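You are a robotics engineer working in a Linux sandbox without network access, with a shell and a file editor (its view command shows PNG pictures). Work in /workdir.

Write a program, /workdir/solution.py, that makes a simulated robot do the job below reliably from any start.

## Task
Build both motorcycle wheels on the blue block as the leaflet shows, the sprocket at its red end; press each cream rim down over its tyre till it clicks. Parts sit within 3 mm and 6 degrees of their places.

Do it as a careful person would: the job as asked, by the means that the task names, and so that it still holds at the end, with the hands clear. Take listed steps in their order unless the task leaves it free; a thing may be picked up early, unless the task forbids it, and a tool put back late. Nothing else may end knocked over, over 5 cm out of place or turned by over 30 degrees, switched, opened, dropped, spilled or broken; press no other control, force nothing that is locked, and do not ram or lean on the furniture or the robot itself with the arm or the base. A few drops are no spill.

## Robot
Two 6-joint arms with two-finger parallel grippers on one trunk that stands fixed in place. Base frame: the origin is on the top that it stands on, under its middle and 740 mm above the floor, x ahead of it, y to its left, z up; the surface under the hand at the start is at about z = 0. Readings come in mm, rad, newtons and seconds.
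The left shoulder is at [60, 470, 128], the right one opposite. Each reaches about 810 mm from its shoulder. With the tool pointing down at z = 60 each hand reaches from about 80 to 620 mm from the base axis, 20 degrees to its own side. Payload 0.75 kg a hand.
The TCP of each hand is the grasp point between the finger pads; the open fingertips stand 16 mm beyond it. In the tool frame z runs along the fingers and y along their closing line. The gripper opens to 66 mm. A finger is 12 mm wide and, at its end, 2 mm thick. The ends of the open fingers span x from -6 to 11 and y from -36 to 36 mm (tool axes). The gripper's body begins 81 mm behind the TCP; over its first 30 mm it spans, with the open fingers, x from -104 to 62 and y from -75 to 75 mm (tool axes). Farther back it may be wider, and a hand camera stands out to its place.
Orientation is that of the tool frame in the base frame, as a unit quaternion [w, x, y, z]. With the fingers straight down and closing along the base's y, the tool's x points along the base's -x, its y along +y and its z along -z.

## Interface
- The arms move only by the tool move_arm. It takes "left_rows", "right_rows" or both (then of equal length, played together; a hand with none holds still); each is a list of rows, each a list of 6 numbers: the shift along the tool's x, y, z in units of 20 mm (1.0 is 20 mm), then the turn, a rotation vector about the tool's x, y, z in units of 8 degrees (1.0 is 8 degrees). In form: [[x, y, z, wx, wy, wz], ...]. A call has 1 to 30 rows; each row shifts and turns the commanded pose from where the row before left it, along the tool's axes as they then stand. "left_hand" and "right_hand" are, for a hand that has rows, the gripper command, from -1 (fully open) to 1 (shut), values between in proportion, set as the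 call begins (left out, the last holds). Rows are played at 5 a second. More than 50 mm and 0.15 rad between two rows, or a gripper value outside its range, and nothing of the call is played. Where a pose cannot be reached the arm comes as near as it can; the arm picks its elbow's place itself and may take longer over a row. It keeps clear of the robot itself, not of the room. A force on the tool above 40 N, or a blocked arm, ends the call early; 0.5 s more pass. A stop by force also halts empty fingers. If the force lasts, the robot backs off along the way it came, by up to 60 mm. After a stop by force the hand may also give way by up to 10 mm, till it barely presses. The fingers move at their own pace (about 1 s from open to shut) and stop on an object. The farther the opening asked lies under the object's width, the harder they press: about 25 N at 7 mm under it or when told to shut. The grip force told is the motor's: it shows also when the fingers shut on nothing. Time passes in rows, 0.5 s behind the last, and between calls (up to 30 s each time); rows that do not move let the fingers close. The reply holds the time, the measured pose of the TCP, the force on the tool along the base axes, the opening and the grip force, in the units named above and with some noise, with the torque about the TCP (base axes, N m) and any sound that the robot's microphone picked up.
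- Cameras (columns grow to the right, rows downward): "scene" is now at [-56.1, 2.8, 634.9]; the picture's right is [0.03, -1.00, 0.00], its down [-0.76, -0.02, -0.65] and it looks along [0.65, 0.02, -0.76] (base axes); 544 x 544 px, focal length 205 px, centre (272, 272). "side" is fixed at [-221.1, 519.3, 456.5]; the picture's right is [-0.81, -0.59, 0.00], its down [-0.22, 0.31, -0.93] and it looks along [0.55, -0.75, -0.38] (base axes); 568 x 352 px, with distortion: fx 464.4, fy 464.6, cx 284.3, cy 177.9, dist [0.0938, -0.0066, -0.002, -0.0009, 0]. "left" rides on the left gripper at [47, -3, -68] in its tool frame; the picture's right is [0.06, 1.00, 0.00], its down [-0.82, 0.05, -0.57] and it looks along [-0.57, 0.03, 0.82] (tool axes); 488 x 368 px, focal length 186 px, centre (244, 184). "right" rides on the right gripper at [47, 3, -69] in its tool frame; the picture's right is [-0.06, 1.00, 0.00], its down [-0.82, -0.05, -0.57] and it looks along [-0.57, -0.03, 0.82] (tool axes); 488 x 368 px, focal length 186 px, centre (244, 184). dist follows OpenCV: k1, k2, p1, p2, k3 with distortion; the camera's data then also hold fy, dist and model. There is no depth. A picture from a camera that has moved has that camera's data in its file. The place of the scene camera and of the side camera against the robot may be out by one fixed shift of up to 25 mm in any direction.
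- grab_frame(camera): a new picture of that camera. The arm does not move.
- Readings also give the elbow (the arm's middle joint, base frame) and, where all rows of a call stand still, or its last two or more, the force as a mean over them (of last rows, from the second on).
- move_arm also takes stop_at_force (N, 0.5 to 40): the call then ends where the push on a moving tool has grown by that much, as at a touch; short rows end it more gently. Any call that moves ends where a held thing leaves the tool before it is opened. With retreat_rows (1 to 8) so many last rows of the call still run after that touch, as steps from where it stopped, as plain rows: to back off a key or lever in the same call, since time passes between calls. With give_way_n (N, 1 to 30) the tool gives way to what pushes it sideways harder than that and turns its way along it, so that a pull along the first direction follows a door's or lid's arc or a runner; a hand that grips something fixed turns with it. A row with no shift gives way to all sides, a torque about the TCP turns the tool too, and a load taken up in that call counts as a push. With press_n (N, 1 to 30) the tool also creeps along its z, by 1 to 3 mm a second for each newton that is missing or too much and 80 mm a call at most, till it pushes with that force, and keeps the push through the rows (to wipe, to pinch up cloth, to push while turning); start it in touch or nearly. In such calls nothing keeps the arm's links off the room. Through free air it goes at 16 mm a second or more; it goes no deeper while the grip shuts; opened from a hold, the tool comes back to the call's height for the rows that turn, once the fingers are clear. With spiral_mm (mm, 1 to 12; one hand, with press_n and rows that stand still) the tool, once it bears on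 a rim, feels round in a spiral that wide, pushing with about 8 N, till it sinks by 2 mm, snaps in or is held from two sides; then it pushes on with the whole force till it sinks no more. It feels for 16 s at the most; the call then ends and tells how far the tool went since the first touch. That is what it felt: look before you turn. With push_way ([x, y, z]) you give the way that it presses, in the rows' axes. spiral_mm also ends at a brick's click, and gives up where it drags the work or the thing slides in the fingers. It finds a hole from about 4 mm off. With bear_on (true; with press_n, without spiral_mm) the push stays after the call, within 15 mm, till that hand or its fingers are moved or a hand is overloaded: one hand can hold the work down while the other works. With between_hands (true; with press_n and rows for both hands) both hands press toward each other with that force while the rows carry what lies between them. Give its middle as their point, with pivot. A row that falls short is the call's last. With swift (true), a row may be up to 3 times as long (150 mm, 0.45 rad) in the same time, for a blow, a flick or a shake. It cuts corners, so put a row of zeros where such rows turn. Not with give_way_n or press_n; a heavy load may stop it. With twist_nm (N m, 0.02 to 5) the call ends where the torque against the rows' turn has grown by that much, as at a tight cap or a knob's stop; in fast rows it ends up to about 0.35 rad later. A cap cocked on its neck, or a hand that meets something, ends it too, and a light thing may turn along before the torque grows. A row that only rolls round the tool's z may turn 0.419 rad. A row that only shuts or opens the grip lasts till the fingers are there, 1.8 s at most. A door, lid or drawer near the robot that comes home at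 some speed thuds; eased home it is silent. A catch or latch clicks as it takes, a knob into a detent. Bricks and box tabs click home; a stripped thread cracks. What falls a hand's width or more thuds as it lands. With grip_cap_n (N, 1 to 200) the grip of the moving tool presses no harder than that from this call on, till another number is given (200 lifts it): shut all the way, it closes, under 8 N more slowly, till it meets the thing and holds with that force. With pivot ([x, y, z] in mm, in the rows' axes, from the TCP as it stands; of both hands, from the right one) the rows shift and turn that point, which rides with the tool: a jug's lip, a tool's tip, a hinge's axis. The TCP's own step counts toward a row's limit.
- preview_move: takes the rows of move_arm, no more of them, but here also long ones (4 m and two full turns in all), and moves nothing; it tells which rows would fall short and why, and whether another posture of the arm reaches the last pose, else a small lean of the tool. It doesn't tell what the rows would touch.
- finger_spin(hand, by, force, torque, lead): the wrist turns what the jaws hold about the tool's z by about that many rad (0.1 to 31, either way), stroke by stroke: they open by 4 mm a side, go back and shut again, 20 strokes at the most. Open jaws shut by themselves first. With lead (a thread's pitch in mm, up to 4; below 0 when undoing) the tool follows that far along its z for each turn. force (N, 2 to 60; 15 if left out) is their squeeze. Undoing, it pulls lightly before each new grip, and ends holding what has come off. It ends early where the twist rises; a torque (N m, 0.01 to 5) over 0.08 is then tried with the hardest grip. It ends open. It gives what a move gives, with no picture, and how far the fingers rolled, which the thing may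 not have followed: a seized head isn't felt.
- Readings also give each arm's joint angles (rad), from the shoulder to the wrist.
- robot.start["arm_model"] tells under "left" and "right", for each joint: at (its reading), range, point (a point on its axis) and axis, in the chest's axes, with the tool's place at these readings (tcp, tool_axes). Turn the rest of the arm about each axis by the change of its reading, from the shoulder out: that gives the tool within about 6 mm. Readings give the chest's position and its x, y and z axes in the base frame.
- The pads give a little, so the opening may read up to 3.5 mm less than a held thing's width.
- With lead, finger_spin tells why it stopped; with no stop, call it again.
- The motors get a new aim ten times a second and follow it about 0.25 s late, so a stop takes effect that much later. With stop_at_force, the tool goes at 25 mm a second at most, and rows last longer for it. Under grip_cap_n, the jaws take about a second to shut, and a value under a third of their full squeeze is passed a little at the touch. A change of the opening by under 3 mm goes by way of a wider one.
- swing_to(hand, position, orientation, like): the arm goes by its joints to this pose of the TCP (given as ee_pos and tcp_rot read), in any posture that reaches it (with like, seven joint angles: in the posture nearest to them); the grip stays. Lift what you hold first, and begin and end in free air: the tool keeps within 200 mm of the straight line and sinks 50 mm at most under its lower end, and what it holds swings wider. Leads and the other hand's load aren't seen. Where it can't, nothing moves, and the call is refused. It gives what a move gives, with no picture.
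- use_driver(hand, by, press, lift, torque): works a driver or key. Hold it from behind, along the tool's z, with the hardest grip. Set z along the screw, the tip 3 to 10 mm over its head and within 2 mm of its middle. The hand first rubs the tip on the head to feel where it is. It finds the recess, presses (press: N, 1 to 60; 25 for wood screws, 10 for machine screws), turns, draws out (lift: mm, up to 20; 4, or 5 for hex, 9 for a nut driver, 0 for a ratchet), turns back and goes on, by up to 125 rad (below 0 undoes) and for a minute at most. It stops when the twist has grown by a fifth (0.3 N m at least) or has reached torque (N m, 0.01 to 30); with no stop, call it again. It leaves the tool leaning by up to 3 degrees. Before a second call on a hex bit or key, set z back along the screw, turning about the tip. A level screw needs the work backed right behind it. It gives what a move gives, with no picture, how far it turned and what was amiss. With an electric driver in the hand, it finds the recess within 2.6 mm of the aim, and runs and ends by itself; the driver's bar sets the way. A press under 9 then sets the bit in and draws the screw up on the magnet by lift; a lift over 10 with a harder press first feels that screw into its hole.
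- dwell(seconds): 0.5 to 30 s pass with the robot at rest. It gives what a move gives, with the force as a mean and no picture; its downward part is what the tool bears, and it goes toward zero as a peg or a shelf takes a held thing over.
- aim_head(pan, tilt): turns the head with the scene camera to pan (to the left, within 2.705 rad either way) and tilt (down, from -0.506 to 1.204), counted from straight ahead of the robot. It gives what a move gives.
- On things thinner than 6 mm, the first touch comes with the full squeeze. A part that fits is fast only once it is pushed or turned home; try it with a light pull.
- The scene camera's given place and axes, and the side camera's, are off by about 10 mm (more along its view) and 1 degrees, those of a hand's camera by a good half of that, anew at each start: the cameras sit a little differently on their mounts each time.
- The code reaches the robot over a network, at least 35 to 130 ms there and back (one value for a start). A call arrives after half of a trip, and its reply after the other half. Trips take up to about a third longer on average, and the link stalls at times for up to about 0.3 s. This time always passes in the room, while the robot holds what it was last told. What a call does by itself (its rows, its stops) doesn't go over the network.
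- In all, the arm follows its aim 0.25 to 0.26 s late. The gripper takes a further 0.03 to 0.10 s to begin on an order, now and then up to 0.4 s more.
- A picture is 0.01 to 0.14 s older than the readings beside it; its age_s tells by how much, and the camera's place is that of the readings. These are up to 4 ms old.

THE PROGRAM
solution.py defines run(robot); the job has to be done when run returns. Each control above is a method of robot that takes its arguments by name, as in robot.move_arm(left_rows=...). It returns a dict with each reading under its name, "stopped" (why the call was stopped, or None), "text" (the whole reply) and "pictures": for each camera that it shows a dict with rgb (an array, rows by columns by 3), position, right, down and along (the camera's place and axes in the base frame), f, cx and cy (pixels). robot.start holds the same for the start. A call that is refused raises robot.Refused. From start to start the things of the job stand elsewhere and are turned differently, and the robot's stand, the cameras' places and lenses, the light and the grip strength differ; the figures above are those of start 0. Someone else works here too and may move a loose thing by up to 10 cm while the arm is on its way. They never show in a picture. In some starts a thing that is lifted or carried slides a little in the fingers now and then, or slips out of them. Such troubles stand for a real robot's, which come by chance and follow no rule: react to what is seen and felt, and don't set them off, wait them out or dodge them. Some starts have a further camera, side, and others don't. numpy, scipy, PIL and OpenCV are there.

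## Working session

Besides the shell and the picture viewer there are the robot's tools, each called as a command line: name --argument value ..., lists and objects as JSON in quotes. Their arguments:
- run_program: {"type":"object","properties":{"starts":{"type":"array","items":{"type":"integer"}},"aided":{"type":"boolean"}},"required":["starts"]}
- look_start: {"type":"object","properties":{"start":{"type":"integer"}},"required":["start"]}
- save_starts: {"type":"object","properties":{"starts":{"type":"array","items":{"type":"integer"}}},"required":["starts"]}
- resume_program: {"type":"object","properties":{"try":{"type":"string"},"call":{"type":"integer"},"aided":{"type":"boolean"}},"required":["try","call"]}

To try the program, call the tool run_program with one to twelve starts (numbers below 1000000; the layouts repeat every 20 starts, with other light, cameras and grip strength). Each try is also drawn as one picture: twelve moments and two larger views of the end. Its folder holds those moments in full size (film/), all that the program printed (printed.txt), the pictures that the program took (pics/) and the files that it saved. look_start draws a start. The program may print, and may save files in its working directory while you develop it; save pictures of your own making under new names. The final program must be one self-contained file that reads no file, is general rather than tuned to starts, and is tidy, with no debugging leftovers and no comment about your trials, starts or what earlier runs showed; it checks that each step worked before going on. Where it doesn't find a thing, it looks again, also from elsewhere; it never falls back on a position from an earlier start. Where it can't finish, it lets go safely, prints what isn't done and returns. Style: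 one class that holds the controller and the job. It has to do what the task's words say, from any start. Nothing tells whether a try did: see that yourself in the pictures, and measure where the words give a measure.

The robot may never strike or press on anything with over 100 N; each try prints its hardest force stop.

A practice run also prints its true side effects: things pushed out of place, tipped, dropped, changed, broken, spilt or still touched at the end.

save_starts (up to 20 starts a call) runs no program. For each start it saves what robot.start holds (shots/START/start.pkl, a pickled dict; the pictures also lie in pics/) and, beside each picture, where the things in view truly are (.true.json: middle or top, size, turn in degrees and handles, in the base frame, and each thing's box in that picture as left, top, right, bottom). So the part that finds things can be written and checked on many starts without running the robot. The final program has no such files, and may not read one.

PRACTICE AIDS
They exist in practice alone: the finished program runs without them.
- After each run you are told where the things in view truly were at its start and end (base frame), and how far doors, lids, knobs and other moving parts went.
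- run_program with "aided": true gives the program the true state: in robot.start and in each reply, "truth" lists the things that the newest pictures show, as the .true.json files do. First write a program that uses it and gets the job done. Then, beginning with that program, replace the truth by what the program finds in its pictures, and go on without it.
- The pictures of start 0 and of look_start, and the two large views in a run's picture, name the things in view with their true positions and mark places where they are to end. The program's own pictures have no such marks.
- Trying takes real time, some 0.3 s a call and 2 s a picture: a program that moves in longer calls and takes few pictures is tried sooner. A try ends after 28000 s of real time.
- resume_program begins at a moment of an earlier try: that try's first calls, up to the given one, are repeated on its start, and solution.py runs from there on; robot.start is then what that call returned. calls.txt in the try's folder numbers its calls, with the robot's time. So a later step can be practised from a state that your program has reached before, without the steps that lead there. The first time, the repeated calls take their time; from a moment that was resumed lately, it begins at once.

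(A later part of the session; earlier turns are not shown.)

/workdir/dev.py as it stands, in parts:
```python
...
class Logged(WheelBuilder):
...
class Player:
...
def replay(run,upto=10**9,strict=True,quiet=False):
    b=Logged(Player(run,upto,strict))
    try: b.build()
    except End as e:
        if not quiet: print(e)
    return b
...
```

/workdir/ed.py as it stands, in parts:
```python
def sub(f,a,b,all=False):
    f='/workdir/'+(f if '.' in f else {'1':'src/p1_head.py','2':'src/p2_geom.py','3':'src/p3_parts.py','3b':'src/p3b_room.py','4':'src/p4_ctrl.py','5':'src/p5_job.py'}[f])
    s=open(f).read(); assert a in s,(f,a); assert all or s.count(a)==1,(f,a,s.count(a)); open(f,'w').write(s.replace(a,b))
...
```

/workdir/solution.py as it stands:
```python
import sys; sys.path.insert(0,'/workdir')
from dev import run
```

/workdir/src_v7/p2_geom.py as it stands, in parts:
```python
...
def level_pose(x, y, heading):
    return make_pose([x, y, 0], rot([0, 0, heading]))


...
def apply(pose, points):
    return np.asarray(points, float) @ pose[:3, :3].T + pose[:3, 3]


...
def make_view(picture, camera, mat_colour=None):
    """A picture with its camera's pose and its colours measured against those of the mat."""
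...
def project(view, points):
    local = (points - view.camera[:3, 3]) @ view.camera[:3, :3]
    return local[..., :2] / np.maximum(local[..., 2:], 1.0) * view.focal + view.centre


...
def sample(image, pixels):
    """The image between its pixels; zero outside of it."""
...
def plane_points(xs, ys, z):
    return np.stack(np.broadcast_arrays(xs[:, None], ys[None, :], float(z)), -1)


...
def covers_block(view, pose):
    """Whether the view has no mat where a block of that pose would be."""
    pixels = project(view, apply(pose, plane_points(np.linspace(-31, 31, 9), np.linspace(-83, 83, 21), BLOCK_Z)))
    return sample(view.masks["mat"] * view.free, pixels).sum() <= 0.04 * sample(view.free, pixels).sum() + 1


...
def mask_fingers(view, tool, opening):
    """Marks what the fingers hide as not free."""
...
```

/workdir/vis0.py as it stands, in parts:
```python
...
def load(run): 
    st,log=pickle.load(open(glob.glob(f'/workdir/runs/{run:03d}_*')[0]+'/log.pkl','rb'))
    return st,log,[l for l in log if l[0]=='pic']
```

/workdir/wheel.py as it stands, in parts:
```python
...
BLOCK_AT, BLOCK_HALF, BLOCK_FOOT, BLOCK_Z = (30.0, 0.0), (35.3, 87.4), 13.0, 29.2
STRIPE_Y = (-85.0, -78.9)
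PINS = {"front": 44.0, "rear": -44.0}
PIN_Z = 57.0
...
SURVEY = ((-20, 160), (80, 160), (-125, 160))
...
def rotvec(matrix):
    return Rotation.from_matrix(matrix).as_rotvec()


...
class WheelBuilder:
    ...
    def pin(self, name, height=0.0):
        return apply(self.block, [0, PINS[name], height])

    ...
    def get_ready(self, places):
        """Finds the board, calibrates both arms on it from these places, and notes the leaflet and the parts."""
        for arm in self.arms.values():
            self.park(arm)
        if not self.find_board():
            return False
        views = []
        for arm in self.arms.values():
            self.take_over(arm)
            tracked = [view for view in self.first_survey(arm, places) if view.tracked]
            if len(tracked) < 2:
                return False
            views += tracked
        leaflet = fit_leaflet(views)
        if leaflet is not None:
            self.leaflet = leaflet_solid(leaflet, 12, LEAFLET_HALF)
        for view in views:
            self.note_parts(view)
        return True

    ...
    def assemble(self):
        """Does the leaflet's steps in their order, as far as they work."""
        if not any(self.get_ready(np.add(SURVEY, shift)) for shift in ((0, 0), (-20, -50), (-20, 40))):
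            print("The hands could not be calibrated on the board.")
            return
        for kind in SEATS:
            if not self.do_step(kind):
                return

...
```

```bash
cd /workdir && python3 - <<'E'
import ast,re,collections
src=open('wheel.py').read()
t=ast.parse(src)
names=[]
for n in t.body:
    if isinstance(n,(ast.FunctionDef,ast.ClassDef)):
        names.append(n.name)
        if isinstance(n,ast.ClassDef):
            names+= [m.name for m in n.body if isinstance(m,ast.FunctionDef)]
    elif isinstance(n,ast.Assign):
        for tg in n.targets:
            names+=[x.id for x in ast.walk(tg) if isinstance(x,ast.Name)]
    elif isinstance(n,(ast.Import,ast.ImportFrom)):
        names+=[(a.asname or a.name) for a in n.names]
for nm in names:
    c=len(re.findall(r'\b'+nm+r'\b',src))
    if c<2: print('unused',nm)
# unused locals
for f in ast.walk(t):
    if isinstance(f,ast.FunctionDef):
        st=collections.Counter(); ld=collections.Counter()
        for x in ast.walk(f):
            if isinstance(x,ast.Name):
                (st if isinstance(x.ctx,ast.Store) else ld)[x.id]+=1
        for a in f.args.args: st[a.arg]+=1
        for k in st:
            if not ld[k] and k not in('_','self'): print(f.name,'unused local',k)
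attrs=collections.Counter(re.findall(r'self\.(\w+)',src))
print([a for a,c in attrs.items() if c==1 and a not in names])
print(max(len(l) for l in src.splitlines()), len(src.splitlines()))
print(re.findall(r'.*(?:truth|start \d|trial|debug|open\(|pickle|TODO).*',src))
E
python3 -m pyflakes wheel.py 2>&1 | head
```

```text
unused __init__
[]
134 1719
[]
python3.13: No module named pyflakes
```

```bash
cd /workdir && sed -n 314,350p wheel.py; cat build.py; python3 - <<'E'
import re
s=open('/workdir/wheel.py').read()
for m in re.finditer(r'\n{4,}',s): print('3+ blank at',s[:m.start()].count('\n')+1)
for m in re.finditer(r'\n{3}    ',s): print('2 blank in class at',s[:m.start()].count('\n')+1)
for m in re.finditer(r'[^\n]\n\n# ------',s): print('1 blank before header at',s[:m.start()].count('\n')+1)
E
```

```text
            along = np.arange(4 - half[1 - axis], half[1 - axis] - 3, step)
            yield outward * half[axis] + UP * z + along[:, None] * tangent, tangent, outward


def find_block_edges(view, pose, reach):
    """The block's outline against the mat, and both edges of its red stripe."""
    masks, found, noise = view.masks, [], max(1.0, reach / 2)
    eye = apply(inverse(pose), view.camera[:3, 3])
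    for points, tangent, outward in box_sides(BLOCK_HALF, BLOCK_Z, 3):
        slant = (eye - points[0]) @ outward / eye[2]
        if 0 < slant < 0.2 or (slant < -0.5 and outward[1] < 0):
            continue
        if slant > 0:
            points[:, 2] = BLOCK_FOOT
        edges = picture_edges(view, pose, points, tangent, outward)
        found.append(find_steps(view, edges, masks["block"], masks["mat"], reach, noise))
    points = plane_points(np.arange(-30, 31, 2.0), np.array(STRIPE_Y[1:]), BLOCK_Z)[:, 0]
    edges = picture_edges(view, pose, points, [1, 0, 0], [0, 1, 0])
    if (edges.scale > 0.7).any():
        found.append(find_steps(view, edges, masks["red"], masks["blue"], reach, noise))
    return np.vstack(found)


def covers_block(view, pose):
    """Whether the view has no mat where a block of that pose would be."""
    pixels = project(view, apply(pose, plane_points(np.linspace(-31, 31, 9), np.linspace(-83, 83, 21), BLOCK_Z)))
    return sample(view.masks["mat"] * view.free, pixels).sum() <= 0.04 * sample(view.free, pixels).sum() + 1


def find_mat_edges(view, pose, reach):
    return np.vstack([find_steps(view, picture_edges(view, pose, *side), view.masks["mat"],
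                                 view.masks["wood"], reach, max(3.0, reach / 2))
                      for side in box_sides(BOARD_HALF, MAT_Z, 6)])


def find_grid_lines(view, pose, reach):
    """The pale lines that cross the mat every 10 mm."""
import glob
open('/workdir/wheel.py','w').write(''.join(open(f).read() for f in sorted(glob.glob('/workdir/src/p*.py'))).rstrip()+'\n')
3+ blank at 505
2 blank in class at 1190
1 blank before header at 54
1 blank before header at 831
```

```bash
cd /workdir && cat dev.py && cat ed.py && ls runs/030_start70 && ls runs | wc -l && cat t45.py | head -60
```

```text
import sys,pickle,time,traceback,json; sys.path.insert(0,'/workdir')
import numpy as np
from wheel import *
np.set_printoptions(suppress=True,linewidth=200,precision=2)
KIND={'brake drum':'drum','chain sprocket':'sprocket','grey wheel core':'core','treaded tyre':'tyre','cream wheel rim':'rim'}
TRACE=['pick','mount','put_down','thread','lower','settle','check_load','sight_part','let_go','plan_job','bring_over','press','is_seated','recover','search','find_block','click_rim','push_home','carry']
class Logged(WheelBuilder):
    def __init__(s,robot):
        s.views=[]; s.plays=[]; s.tag=''; s.lines=[]; s.depth=0; super().__init__(robot)
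        cfg=getattr(robot,'cfg',{}); s.drop=cfg.get('drop'); s.most=cfg.get('most',1); s.dropped={}; s.rng=np.random.default_rng(int(abs(robot.start['left_ee_pos'][0])*10)+cfg.get('seed',0))
    def say(s,*a): s.lines.append('%6.1f c%-4d v%-3d '%(s.reading['t'],s.robot._n,len(s.views))+'  '*s.depth+' '.join(str(round(x,2)) if isinstance(x,float) else str(x) for x in a))
    def place_view(s,arm,picture,angles,loaded=False):
        before=s.tool_pose(arm,angles)
        v=super().place_view(arm,picture,angles,loaded)
        v.n=len(s.views); v.innov=difference(v.tool,before)
        f=sys._getframe(2).f_code.co_name
        s.views.append(dict(tag=f,hand=arm.name,pic=picture,camera=v.camera,tool=v.tool,tracked=v.tracked,width=s.width(arm),mat_colour=v.mat_colour,innov=v.innov,truth=s.reading.get('truth'),board=s.state[:3].copy(),t=s.reading['t'],block=s.block,load=arm.load,held=arm.held,call=s.robot._n))
        if not v.tracked or np.linalg.norm(v.innov[:3])>3: s.say('view',f,'tracked',v.tracked,v.innov[:3])
        return v
    def play(s,arm,path,rest=1,touching=False,**o):
        a0,c0,t0=arm.angles,arm.command,s.reading['t']
        r=super().play(arm,path,rest,touching,**o)
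        R=s.reading
        s.plays.append(dict(hand=arm.name,a0=a0,c0=c0,a1=arm.angles,c1=arm.command,sent=path[-1] if len(path) else c0,n=len(path),rest=rest,t0=t0,t1=R['t'],by=sys._getframe(1).f_code.co_name,tip=s.tip(arm),force=R[arm.name+'_ft_force'],w=s.width(arm),o=o,stopped=R['stopped'],tag=s.tag,call=s.robot._n,touching=touching))
        extra={k:v for k,v in R.items() if not k.startswith(('left','right','chest','head')) and k not in('t','text','pictures','truth','stopped','real','stops so far')}
        if R['stopped'] or extra: s.say('!!',R['stopped'],extra)
        if 'leant' in R['text'] or 'body' in R['text'] or 'fell short' in R['text']: s.say('** TEXT',R['text'][-200:].replace('\n',' '))
        return r
    def carry_(s,arm,pose):
        s.carrying=True
        try: return WheelBuilder.carry(s,arm,pose)
        finally: s.carrying=False
    def follow(s,arm,path):
        # practice only: let go on purpose somewhere along a carry, to exercise the recovery
        if getattr(s,'carrying',0) and path is not None and s.drop and arm.load:
            a,b=s.tip(arm),apply(s.tool_pose(arm,path[-1]),TIP)
            over=max(b[2],a[2])>62 and np.abs(b[:2]-BLOCK_AT).max()<60
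            if np.linalg.norm((b-a)[:2])>30 and s.dropped.get(arm.load,0)<s.most and s.rng.random()<s.drop[int(over)]:
                s.dropped[arm.load]=s.dropped.get(arm.load,0)+1
                share=s.rng.uniform(0.1,0.95); end=s.tool_pose(arm,path[-1])
                mid=shifted(end,(a-b)*(1-share)) if over else s.tool_pose(arm,path[int(share*len(path))])
                WheelBuilder.follow(s,arm,s.route(arm,mid))
                s.say('** DROP',arm.load,(s.tool_pose(arm)@arm.held)[:3,3])
                nxt=s.route(arm,shifted(mid,unit((b-a)*[1,1,0])*12))
                s.play(arm,nxt if nxt is not None else [],rest=4,**{arm.name+'_hand':-1.0}); s.set_opening(arm,0)
                return False
        return WheelBuilder.follow(s,arm,path)
    def save(s):
        open('trace.txt','w').write('\n'.join(s.lines)+'\n')
        pickle.dump(dict(views=s.views,plays=s.plays,truth=s.robot.start.get('truth')),open('log.pkl','wb'))
def traced(name):
    f=getattr(Logged,name+'_',None) or getattr(WheelBuilder,name)
    def g(s,*a,**k):
        n=s.robot._n; big=name in('pick','mount','put_down','press','recover','search','click_rim')
        if big: s.say(name,getattr(a[0],'name',a[0]) if a else '',*[x.kind+str(middle(x.pose))+' tilt %.0f'%tilt_of(x.pose) if hasattr(x,'kind') else x for x in a[1:] if isinstance(x,str) or hasattr(x,'kind')]); s.depth+=1
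        r=f(s,*a,**k)
        if big: s.depth-=1; s.say('->',name,bool(r))
        elif name in('settle','lower'):
            pt=a[2] if name=='lower' else a[3] if len(a)>3 else TIP
            s.say(name,'n=%d'%(s.robot._n-n),r,'miss',s.miss(a[0],a[1],pt)[:3],'z',apply(s.tool_pose(a[0]),pt)[2])
        elif name=='check_load': h=a[0].held; s.say(name,r and 'sc %.2f blk %d'%(score_of([r],r.tool@h,a[0].load),covers_block(r,s.block)),'held',h[:3,3]-TIP,np.degrees(h[:2,2]),'w',s.width(a[0]),'block',s.block[:2,3]-BLOCK_AT,round(s.block[1,0]*44,2))
        elif name=='sight_part': p=a[1]; s.say(name,r,p.pose[:3,3],'tilt',tilt_of(p.pose),len(p.views))
        elif name=='plan_job': s.say(name,r and (r.arm.name,r.part.kind,r.pin,float(round(r.cost,1))),' '.join('%s(%d,%d,%d)'%(p.kind[:2],*middle(p.pose).round()) for p in s.parts))
        elif name=='is_seated':
            seat=s.seat(a[2],a[1]); p=near_fit(a[0],a[1],seat,[2,2,0.3,0.1,0.1,0.1])[0]; s.say(name,r,p[:3,3]-seat[:3,3],tilt_of(p),score_of([a[0]],p,a[1]))
        elif name in('find_block','thread','push_home'): s.say(name,r)
        elif name=='carry': s.say(name,r,[p['tip'].round().astype(int).tolist() for p in s.plays if p['call']>n])
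        return r
    setattr(Logged,name,g)
for n in TRACE:
    if hasattr(WheelBuilder,n): traced(n)
class Recorder:
    def __init__(s,robot): s.r=robot; s.start=robot.start; s.Refused=robot.Refused; s.calls=[]; s._n=0; s.cfg=json.load(open('/workdir/cfg.json')); s.start['cfg']=s.cfg
    def __getattr__(s,name):
        def f(**k):
            t=time.monotonic()
            try: r=getattr(s.r,name)(**k); r['real']=time.monotonic()-t
            except s.Refused as e:
                s.calls.append((name,k,('refused',str(e)))); raise
            s.calls.append((name,k,r)); s._n+=1; return r
        return f
class End(BaseException): pass
class Player:
    class Refused(Exception): pass
    def __init__(s,run,upto=10**9,strict=True):
        s.start,s.calls=pickle.load(open(run+'/calls.pkl','rb')); s._n=0; s.i=0; s.upto=upto; s.strict=strict; s.cfg=s.start.get('cfg',{})
    def __getattr__(s,name):
        def f(**k):
            if s.i>=len(s.calls) or s._n>=s.upto: raise End('end')
            n,k0,r=s.calls[s.i]
            if n!=name or (s.strict and (set(k)!=set(k0) or any(len(k[a])!=len(k0[a]) for a in k if a.endswith('rows')))): raise End('diverged at %d %s %s'%(s._n,n,name))
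            s.i+=1
            if isinstance(r,tuple): raise s.Refused(r[1])
            s._n+=1; return r
        return f
def replay(run,upto=10**9,strict=True,quiet=False):
    b=Logged(Player(run,upto,strict))
    try: b.build()
    except End as e:
        if not quiet: print(e)
    return b
def run(robot):
    rec=Recorder(robot); b=Logged(rec)
    try: b.build()
    finally:
        b.save(); pickle.dump((rec.start,rec.calls),open('calls.pkl','wb'))
def sub(f,a,b,all=False):
    f='/workdir/'+(f if '.' in f else {'1':'src/p1_head.py','2':'src/p2_geom.py','3':'src/p3_parts.py','3b':'src/p3b_room.py','4':'src/p4_ctrl.py','5':'src/p5_job.py'}[f])
    s=open(f).read(); assert a in s,(f,a); assert all or s.count(a)==1,(f,a,s.count(a)); open(f,'w').write(s.replace(a,b))
def between(f,a,b,new):
    f='/workdir/'+(f if '.' in f else {'1':'src/p1_head.py','2':'src/p2_geom.py','3':'src/p3_parts.py','3b':'src/p3b_room.py','4':'src/p4_ctrl.py','5':'src/p5_job.py'}[f])
    s=open(f).read(); i=s.index(a); j=s.index(b,i+1) if b else len(s); open(f,'w').write(s[:i]+new+s[j:])
calls.pkl
calls.txt
film
film.png
log.pkl
pics
printed.txt
solution.py
trace.txt
113
import sys,pickle,glob,time; sys.path.insert(0,'/workdir')
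from dev import *
import wheel
L=pickle.load(open('layouts.pkl','rb')); K=['core','tyre','rim']
import wheel
N=[0]; bf=wheel.best_fit
def cb(*a): N[0]+=1; return bf(*a)
wheel.best_fit=cb
def find(view,variant): return [(p.kind,'ring',None,p.pose,p.score,True) for p in find_parts(view)]
out=[]
for f in sorted(glob.glob('runs/02[4789]*/log.pkl'))[int(sys.argv[1])::2]:
    st=int(f.split('start')[1].split('/')[0]); V=pickle.load(open(f,'rb'))['views'][:6]
    if len({v['hand'] for v in V})<2: continue
    T=[(K[l[0]],np.array(l[1:3]),l[3]) for l in L[st%20][1]]+[('drum',np.array([-72,38]),0),('sprocket',np.array([-72,-30]),0)]
    R=[]
    for v in V:
        view=make_view(v['pic'],v['camera'],v['mat_colour']); mask_fingers(view,v['tool'],v['width'])
        R.append((view.camera,find(view,0)))
    out.append((f[5:-8],T,R))
pickle.dump(out,open('cand%s.pkl'%sys.argv[1],'wb'))
print(N[0]/len(out)/6)
```

```bash
cd /workdir && cat > t46.py <<'E'
import sys,pickle,glob; sys.path.insert(0,'/workdir')
from dev import *
def redness(views, pose):
    stripe = apply(pose, plane_points(np.arange(-30, 31, 3.0), np.array([np.mean(STRIPE_Y)]), BLOCK_Z))
    return [float(sample(view.masks["red"] * view.free, project(view, stripe)).mean()) for view in views]
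for f in sorted(glob.glob('runs/02[789]*/log.pkl')+glob.glob('runs/030*/log.pkl')):
    V=pickle.load(open(f,'rb'))['views'][:6]
    views=[]
    for v in V:
        view=make_view(v['pic'],v['camera'],v['mat_colour']); mask_fingers(view,v['tool'],v['width']); views.append(view)
    b=V[-1]['block']
    print(f[5:-8],np.round(redness(views,b),2),np.round(redness(views,b@level_pose(0,0,np.pi)),2),b[:2,3].round(1),[int(covers_block(v,b)) for v in views])
E
python3 t46.py
```

```text
027_start30 [0.81 0.4  0.   1.   0.69 1.  ] [0. 0. 0. 0. 0. 0.] [30.2  0. ] [1, 1, 1, 1, 1, 1]
027_start31 [1.   0.04 0.   1.   0.38 1.  ] [0. 0. 0. 0. 0. 0.] [30.1  0. ] [1, 1, 1, 1, 1, 1]
027_start32 [0.93 0.46 0.   1.   0.79 1.  ] [0. 0. 0. 0. 0. 0.] [30.2 -0. ] [1, 1, 1, 1, 1, 1]
027_start33 [0.18 0.   0.   0.37 0.73 1.  ] [0. 0. 0. 0. 0. 0.] [30.2 -0. ] [1, 1, 1, 1, 1, 1]
027_start34 [0.38 1.   0.   1.   1.   1.  ] [0. 0. 0. 0. 0. 0.] [30.1  0.1] [1, 1, 1, 1, 1, 1]
027_start35 [0.67 0.   0.   0.53 0.92 1.  ] [0. 0. 0. 0. 0. 0.] [30.1 -0. ] [1, 1, 1, 1, 1, 1]
027_start36 [0.86 1.   0.   1.   1.   1.  ] [0. 0. 0. 0. 0. 0.] [30.2 -0.1] [1, 1, 1, 1, 1, 1]
027_start37 [0.83 0.39 0.   0.63 0.74 0.  ] [0. 0. 0. 0. 0. 0.] [30.2  0. ] [1, 1, 1, 1, 1, 1]
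027_start38 [0.52 0.53 0.   1.   0.88 1.  ] [0. 0. 0. 0. 0. 0.] [30.2 -0.1] [1, 1, 1, 1, 1, 1]
027_start39 [1.   1.   0.   1.   0.98 1.  ] [0. 0. 0. 0. 0. 0.] [30.2  0.1] [1, 1, 1, 1, 1, 1]
028_start37 [0.86 0.46 0.   0.96 0.48 1.  ] [0. 0. 0. 0. 0. 0.] [30.1  0. ] [1, 1, 1, 1, 1, 1]
028_start40 [0.97 0.   0.38 1.   0.9  1.  ] [0. 0. 0. 0. 0. 0.] [30.2  0. ] [1, 1, 1, 1, 1, 1]
028_start41 [1.   0.11 0.   1.   0.57 1.  ] [0. 0. 0. 0. 0. 0.] [30.1  0. ] [1, 1, 1, 1, 1, 1]
028_start42 [0.86 0.17 0.   0.96 1.   1.  ] [0. 0. 0. 0. 0. 0.] [30.2 -0. ] [1, 1, 1, 1, 1, 1]
028_start43 [1.   1.   0.   1.   0.47 1.  ] [0. 0. 0. 0. 0. 0.] [30.2  0.1] [1, 1, 1, 1, 1, 1]
028_start44 [1.   0.89 0.   0.98 0.92 1.  ] [0. 0. 0. 0. 0. 0.] [30.1  0.1] [1, 1, 1, 1, 1, 1]
028_start45 [0.97 1.   0.   0.54 0.95 1.  ] [0. 0. 0. 0. 0. 0.] [30.2 -0.3] [1, 1, 1, 1, 1, 1]
028_start46 [1. 1. 0. 1. 1. 1.] [0. 0. 0. 0. 0. 0.] [30.2  0. ] [1, 1, 1, 1, 1, 1]
028_start47 [0.97 0.53 0.   0.97 1.   1.  ] [0. 0. 0. 0. 0. 0.] [30.2  0. ] [1, 1, 1, 1, 1, 1]
028_start48 [0.76 0.   0.   1.   0.55 1.  ] [0. 0. 0. 0. 0. 0.] [30.1  0. ] [1, 1, 1, 1, 1, 1]
028_start49 [0.86 0.68 0.   1.   0.69 1.  ] [0. 0. 0. 0. 0. 0.] [30.1 -0.1] [1, 1, 1, 1, 1, 1]
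028_start50 [0.76 0.34 0.   0.99 0.96 1.  ] [0. 0. 0. 0. 0. 0.] [30.1 -0. ] [1, 1, 1, 1, 1, 1]
029_start51 [1.   0.57 0.   1.   0.52 1.  ] [0. 0. 0. 0. 0. 0.] [30.2 -0. ] [1, 1, 1, 1, 1, 1]
029_start52 [1. 0. 0. 1. 1. 1.] [0. 0. 0. 0. 0. 0.] [30.1 -0. ] [1, 1, 1, 1, 1, 1]
029_start53 [0.   0.   0.   0.96 1.   1.  ] [0. 0. 0. 0. 0. 0.] [30.2 -0. ] [1, 1, 1, 1, 1, 1]
029_start54 [1.   0.71 0.   1.   0.12 1.  ] [0. 0. 0. 0. 0. 0.] [30.1 -0.1] [1, 1, 1, 1, 1, 1]
029_start55 [0.98 1.   0.   0.28 1.   1.  ] [0. 0. 0. 0. 0. 0.] [30.2 -0.1] [1, 1, 1, 1, 1, 1]
029_start56 [0.94 1.   0.   0.24 0.35 1.  ] [0. 0. 0. 0. 0. 0.] [30.2 -0.2] [1, 1, 1, 1, 1, 1]
029_start57 [1.   0.61 0.   0.54 0.98 1.  ] [0. 0. 0. 0. 0. 0.] [30.3 -0.1] [1, 1, 1, 1, 1, 1]
029_start58 [1.   1.   0.   0.28 1.   1.  ] [0. 0. 0. 0. 0. 0.] [30.2  0. ] [1, 1, 1, 1, 1, 1]
029_start59 [1.   0.46 0.   1.   0.63 1.  ] [0. 0. 0. 0. 0. 0.] [30.1  0. ] [1, 1, 1, 1, 1, 1]
029_start60 [0.1  0.05 0.   0.84 0.86 1.  ] [0. 0. 0. 0. 0. 0.] [30.2 -0. ] [1, 1, 1, 1, 1, 1]
029_start61 [1.   0.2  0.   1.   0.55 1.  ] [0. 0. 0. 0. 0. 0.] [30.2  0. ] [1, 1, 1, 1, 1, 1]
029_start62 [1.   0.43 0.   1.   0.33 1.  ] [0. 0. 0. 0. 0. 0.] [30.2  0. ] [1, 1, 1, 1, 1, 1]
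030_start63 [1.   1.   0.   0.96 0.69 1.  ] [0. 0. 0. 0. 0. 0.] [30.2 -0.1] [1, 1, 1, 1, 1, 1]
030_start64 [0.69 0.94 0.   0.28 0.94 1.  ] [0. 0. 0. 0. 0. 0.] [30.2  0. ] [1, 1, 1, 1, 1, 1]
030_start65 [0.91 1.   0.   0.63 0.67 1.  ] [0. 0. 0. 0. 0. 0.] [30.2 -0. ] [1, 1, 1, 1, 1, 1]
030_start66 [1. 1. 0. 1. 1. 1.] [0. 0. 0. 0. 0. 0.] [30.1 -0.1] [1, 1, 1, 1, 1, 1]
030_start67 [0.85 0.22 0.   1.   1.   1.  ] [0. 0. 0. 0. 0. 0.] [30.3 -0. ] [1, 1, 1, 1, 1, 1]
030_start68 [0.25 0.   0.   1.   0.74 1.  ] [0. 0. 0. 0. 0. 0.] [30.2  0. ] [1, 1, 1, 1, 1, 1]
030_start69 [1.   0.61 0.   1.   0.83 1.  ] [0. 0. 0. 0. 0. 0.] [30.1  0. ] [1, 1, 1, 1, 1, 1]
030_start70 [1.   1.   0.12 1.   0.27 1.  ] [0. 0. 0. 0. 0. 0.] [30.2  0. ] [1, 1, 1, 1, 1, 1]
030_start71 [1.   0.95 0.33 0.78 0.94 1.  ] [0. 0. 0. 0. 0. 0.] [30.2 -0. ] [1, 1, 1, 1, 1, 1]
030_start72 [0.74 0.46 0.   1.   0.8  1.  ] [0. 0. 0. 0. 0. 0.] [30.4 -0.2] [1, 1, 1, 1, 1, 1]
030_start73 [1.   0.34 0.03 0.38 0.98 1.  ] [0. 0. 0. 0. 0. 0.] [30.2  0.1] [1, 1, 1, 1, 1, 1]
030_start74 [1.   1.   0.   1.   0.98 1.  ] [0. 0. 0. 0. 0. 0.] [30.1 -0.1] [1, 1, 1, 1, 1, 1]
```

```bash
cd /workdir && cat > t47.py <<'E'
import sys,pickle,glob; sys.path.insert(0,'/workdir')
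from dev import *
R=[]
for f in sorted(glob.glob('runs/0[12]*/log.pkl')+glob.glob('runs/030*/log.pkl')):
    try: V=pickle.load(open(f,'rb'))['views'][:6]
    except Exception as e: continue
    if len(V)<6 or len({v['hand'] for v in V})<2 or 'block' not in V[-1]: continue
    best=None; b=V[-1]['block']
    if np.shape(b)!=(4,4): continue
    for v in V:
        view=make_view(v['pic'],v['camera'],v['mat_colour']); mask_fingers(view,v['tool'],v['width'])
        px=project(view,apply(b, plane_points(np.arange(-30, 31, 3.0), np.array([np.mean(STRIPE_Y)]), BLOCK_Z)))
        sh=sample(view.masks['red']*view.free,px).mean()
        r=(sh,np.median(sample(view.cyan,px)),np.median(sample(view.blue,px)))
        if best is None or (round(r[0],1),-r[1])>(round(best[0],1),-best[1]): best=r
    R.append((int(f.split('start')[1].split('/')[0]),*best))
R=np.array(R); print(len(R),len(set(R[:,0])))
print(np.percentile(R[:,1:],[0,2,10,50,90,98,100],axis=0))
print(R[np.argsort(R[:,1])[:5]])
E
python3 t47.py
```

```text
65 65
[[ 0.96 -1.5   0.12]
 [ 0.96 -1.49  0.12]
 [ 0.99 -1.45  0.13]
 [ 1.   -1.39  0.15]
 [ 1.   -1.35  0.2 ]
 [ 1.   -1.3   0.23]
 [ 1.   -1.27  0.24]]
[[23.    0.96 -1.39  0.13]
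 [63.    0.96 -1.4   0.13]
 [42.    0.96 -1.39  0.12]
 [ 9.    0.96 -1.37  0.12]
 [40.    0.97 -1.43  0.12]]
```

```bash
cd /workdir && python3 - <<'E'
from ed import *
sub('2','''def find_mat_edges(view, pose, reach):''','''def red_share(views, pose):
    """How much is red where a block of that pose has its stripe, in the view that shows it best."""
    stripe = apply(pose, np.outer(np.arange(-30, 31, 3), [1, 0, 0]) + [0, np.mean(STRIPE_Y), BLOCK_Z])
    return max((sample(view.cyan * view.free, project(view, stripe)) < -1.0).mean() for view in views)


def find_mat_edges(view, pose, reach):''')
sub('5','''            views += tracked
        leaflet''','''            views += tracked
        self.block = max(self.block, self.block @ level_pose(0, 0, np.pi), key=lambda pose: red_share(views, pose))
        if red_share(views, self.block) < 0.4:
            return False
        leaflet''')
sub('5','''"""Finds the board, calibrates both arms on it from these places, and notes the leaflet and the parts."""''',
 '''"""Calibrates both arms on the board from these places; finds the block's red end, the leaflet and the parts."""''')
sub('5','''"The hands could not be calibrated on the board."''','''"The hands' cameras did not find the board and its block."''')
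sub('1','''PINS = {"front": 44.0, "rear": -44.0}''','''PINS = {"front": 44.0, "rear": -44.0}  # the rear pin is the one at the red stripe''')
E
cat > build.py <<'E'
import glob,re
s=''.join(open(f).read() for f in sorted(glob.glob('/workdir/src/p*.py'))).rstrip()+'\n'
s=re.sub(r'\n+(# -{20})',r'\n\n\n\1',s)
s=re.sub(r'\n{3,}(    )',r'\n\n\1',s)
open('/workdir/wheel.py','w').write(s)
E
python3 build.py && diff good_v7.py wheel.py
cat > t48.py <<'E'
import sys,pickle,glob,time; sys.path.insert(0,'/workdir')
from dev import *
for run in ('runs/030_start70','runs/030_start68'):
    for flip in (0,1):
        b=Logged(Player(run,60,True))
        if flip: b.block=b.block@level_pose(0,0,np.pi)
        ok=b.get_ready(np.array(SURVEY))
        print(run,flip,ok,b.block[:2,3],np.degrees(rotvec(b.block[:3,:3])[2]).round(2),b.pin('rear'),sorted(p.kind for p in b.parts))
t=time.time(); b=replay('runs/030_start71'); print(b.stacks,b.clicked,time.time()-t)
E
python3 t48.py
```

```text
28c28
< PINS = {"front": 44.0, "rear": -44.0}
---
> PINS = {"front": 44.0, "rear": -44.0}  # the rear pin is the one at the red stripe
55a56
> 
342a344,349
> def red_share(views, pose):
>     """How much is red where a block of that pose has its stripe, in the view that shows it best."""
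>     stripe = apply(pose, np.outer(np.arange(-30, 31, 3), [1, 0, 0]) + [0, np.mean(STRIPE_Y), BLOCK_Z])
>     return max((sample(view.cyan * view.free, project(view, stripe)) < -1.0).mean() for view in views)
> 
> 
508d514
< 
832a839
> 
1192d1198
< 
1647c1653
<         """Finds the board, calibrates both arms on it from these places, and notes the leaflet and the parts."""
---
>         """Calibrates both arms on the board from these places; finds the block's red end, the leaflet and the parts."""
1658a1665,1667
>         self.block = max(self.block, self.block @ level_pose(0, 0, np.pi), key=lambda pose: red_share(views, pose))
>         if red_share(views, self.block) < 0.4:
>             return False
1697c1706
<             print("The hands could not be calibrated on the board.")
---
>             print("The hands' cameras did not find the board and its block.")
runs/030_start70 0 True [30.15  0.02] 0.01 [ 30.16 -43.98   0.  ] ['core', 'core', 'drum', 'rim', 'rim', 'sprocket', 'tyre', 'tyre']
runs/030_start70 1 True [30.16  0.23] 0.01 [ 30.17 -43.77   0.  ] ['core', 'core', 'drum', 'rim', 'rim', 'sprocket', 'tyre', 'tyre']
runs/030_start68 0 True [30.24  0.  ] 0.02 [ 30.26 -44.     0.  ] ['core', 'core', 'drum', 'rim', 'rim', 'sprocket', 'tyre', 'tyre']
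runs/030_start68 1 True [30.24 -0.06] 0.02 [ 30.25 -44.06   0.  ] ['core', 'core', 'drum', 'rim', 'rim', 'sprocket', 'tyre', 'tyre']
Both wheels are built and have clicked.
{'front': ['drum', 'core', 'tyre', 'rim'], 'rear': ['sprocket', 'core', 'tyre', 'rim']} {'rear', 'front'} 52.78722143173218
```

```bash
cd /workdir && cp solution.py dev_stub.py && cp wheel.py solution.py && cp wheel.py good_v8.py && grep -n "^import\|^from" solution.py && df -h /workdir | tail -1
```

```text
8:from functools import cache
9:from itertools import permutations
10:from types import SimpleNamespace as Record
12:import cv2
13:import numpy as np
14:from scipy import ndimage
15:from scipy.spatial.transform import Rotation
/dev/vda        252G  6.7G   75G   9% /
```

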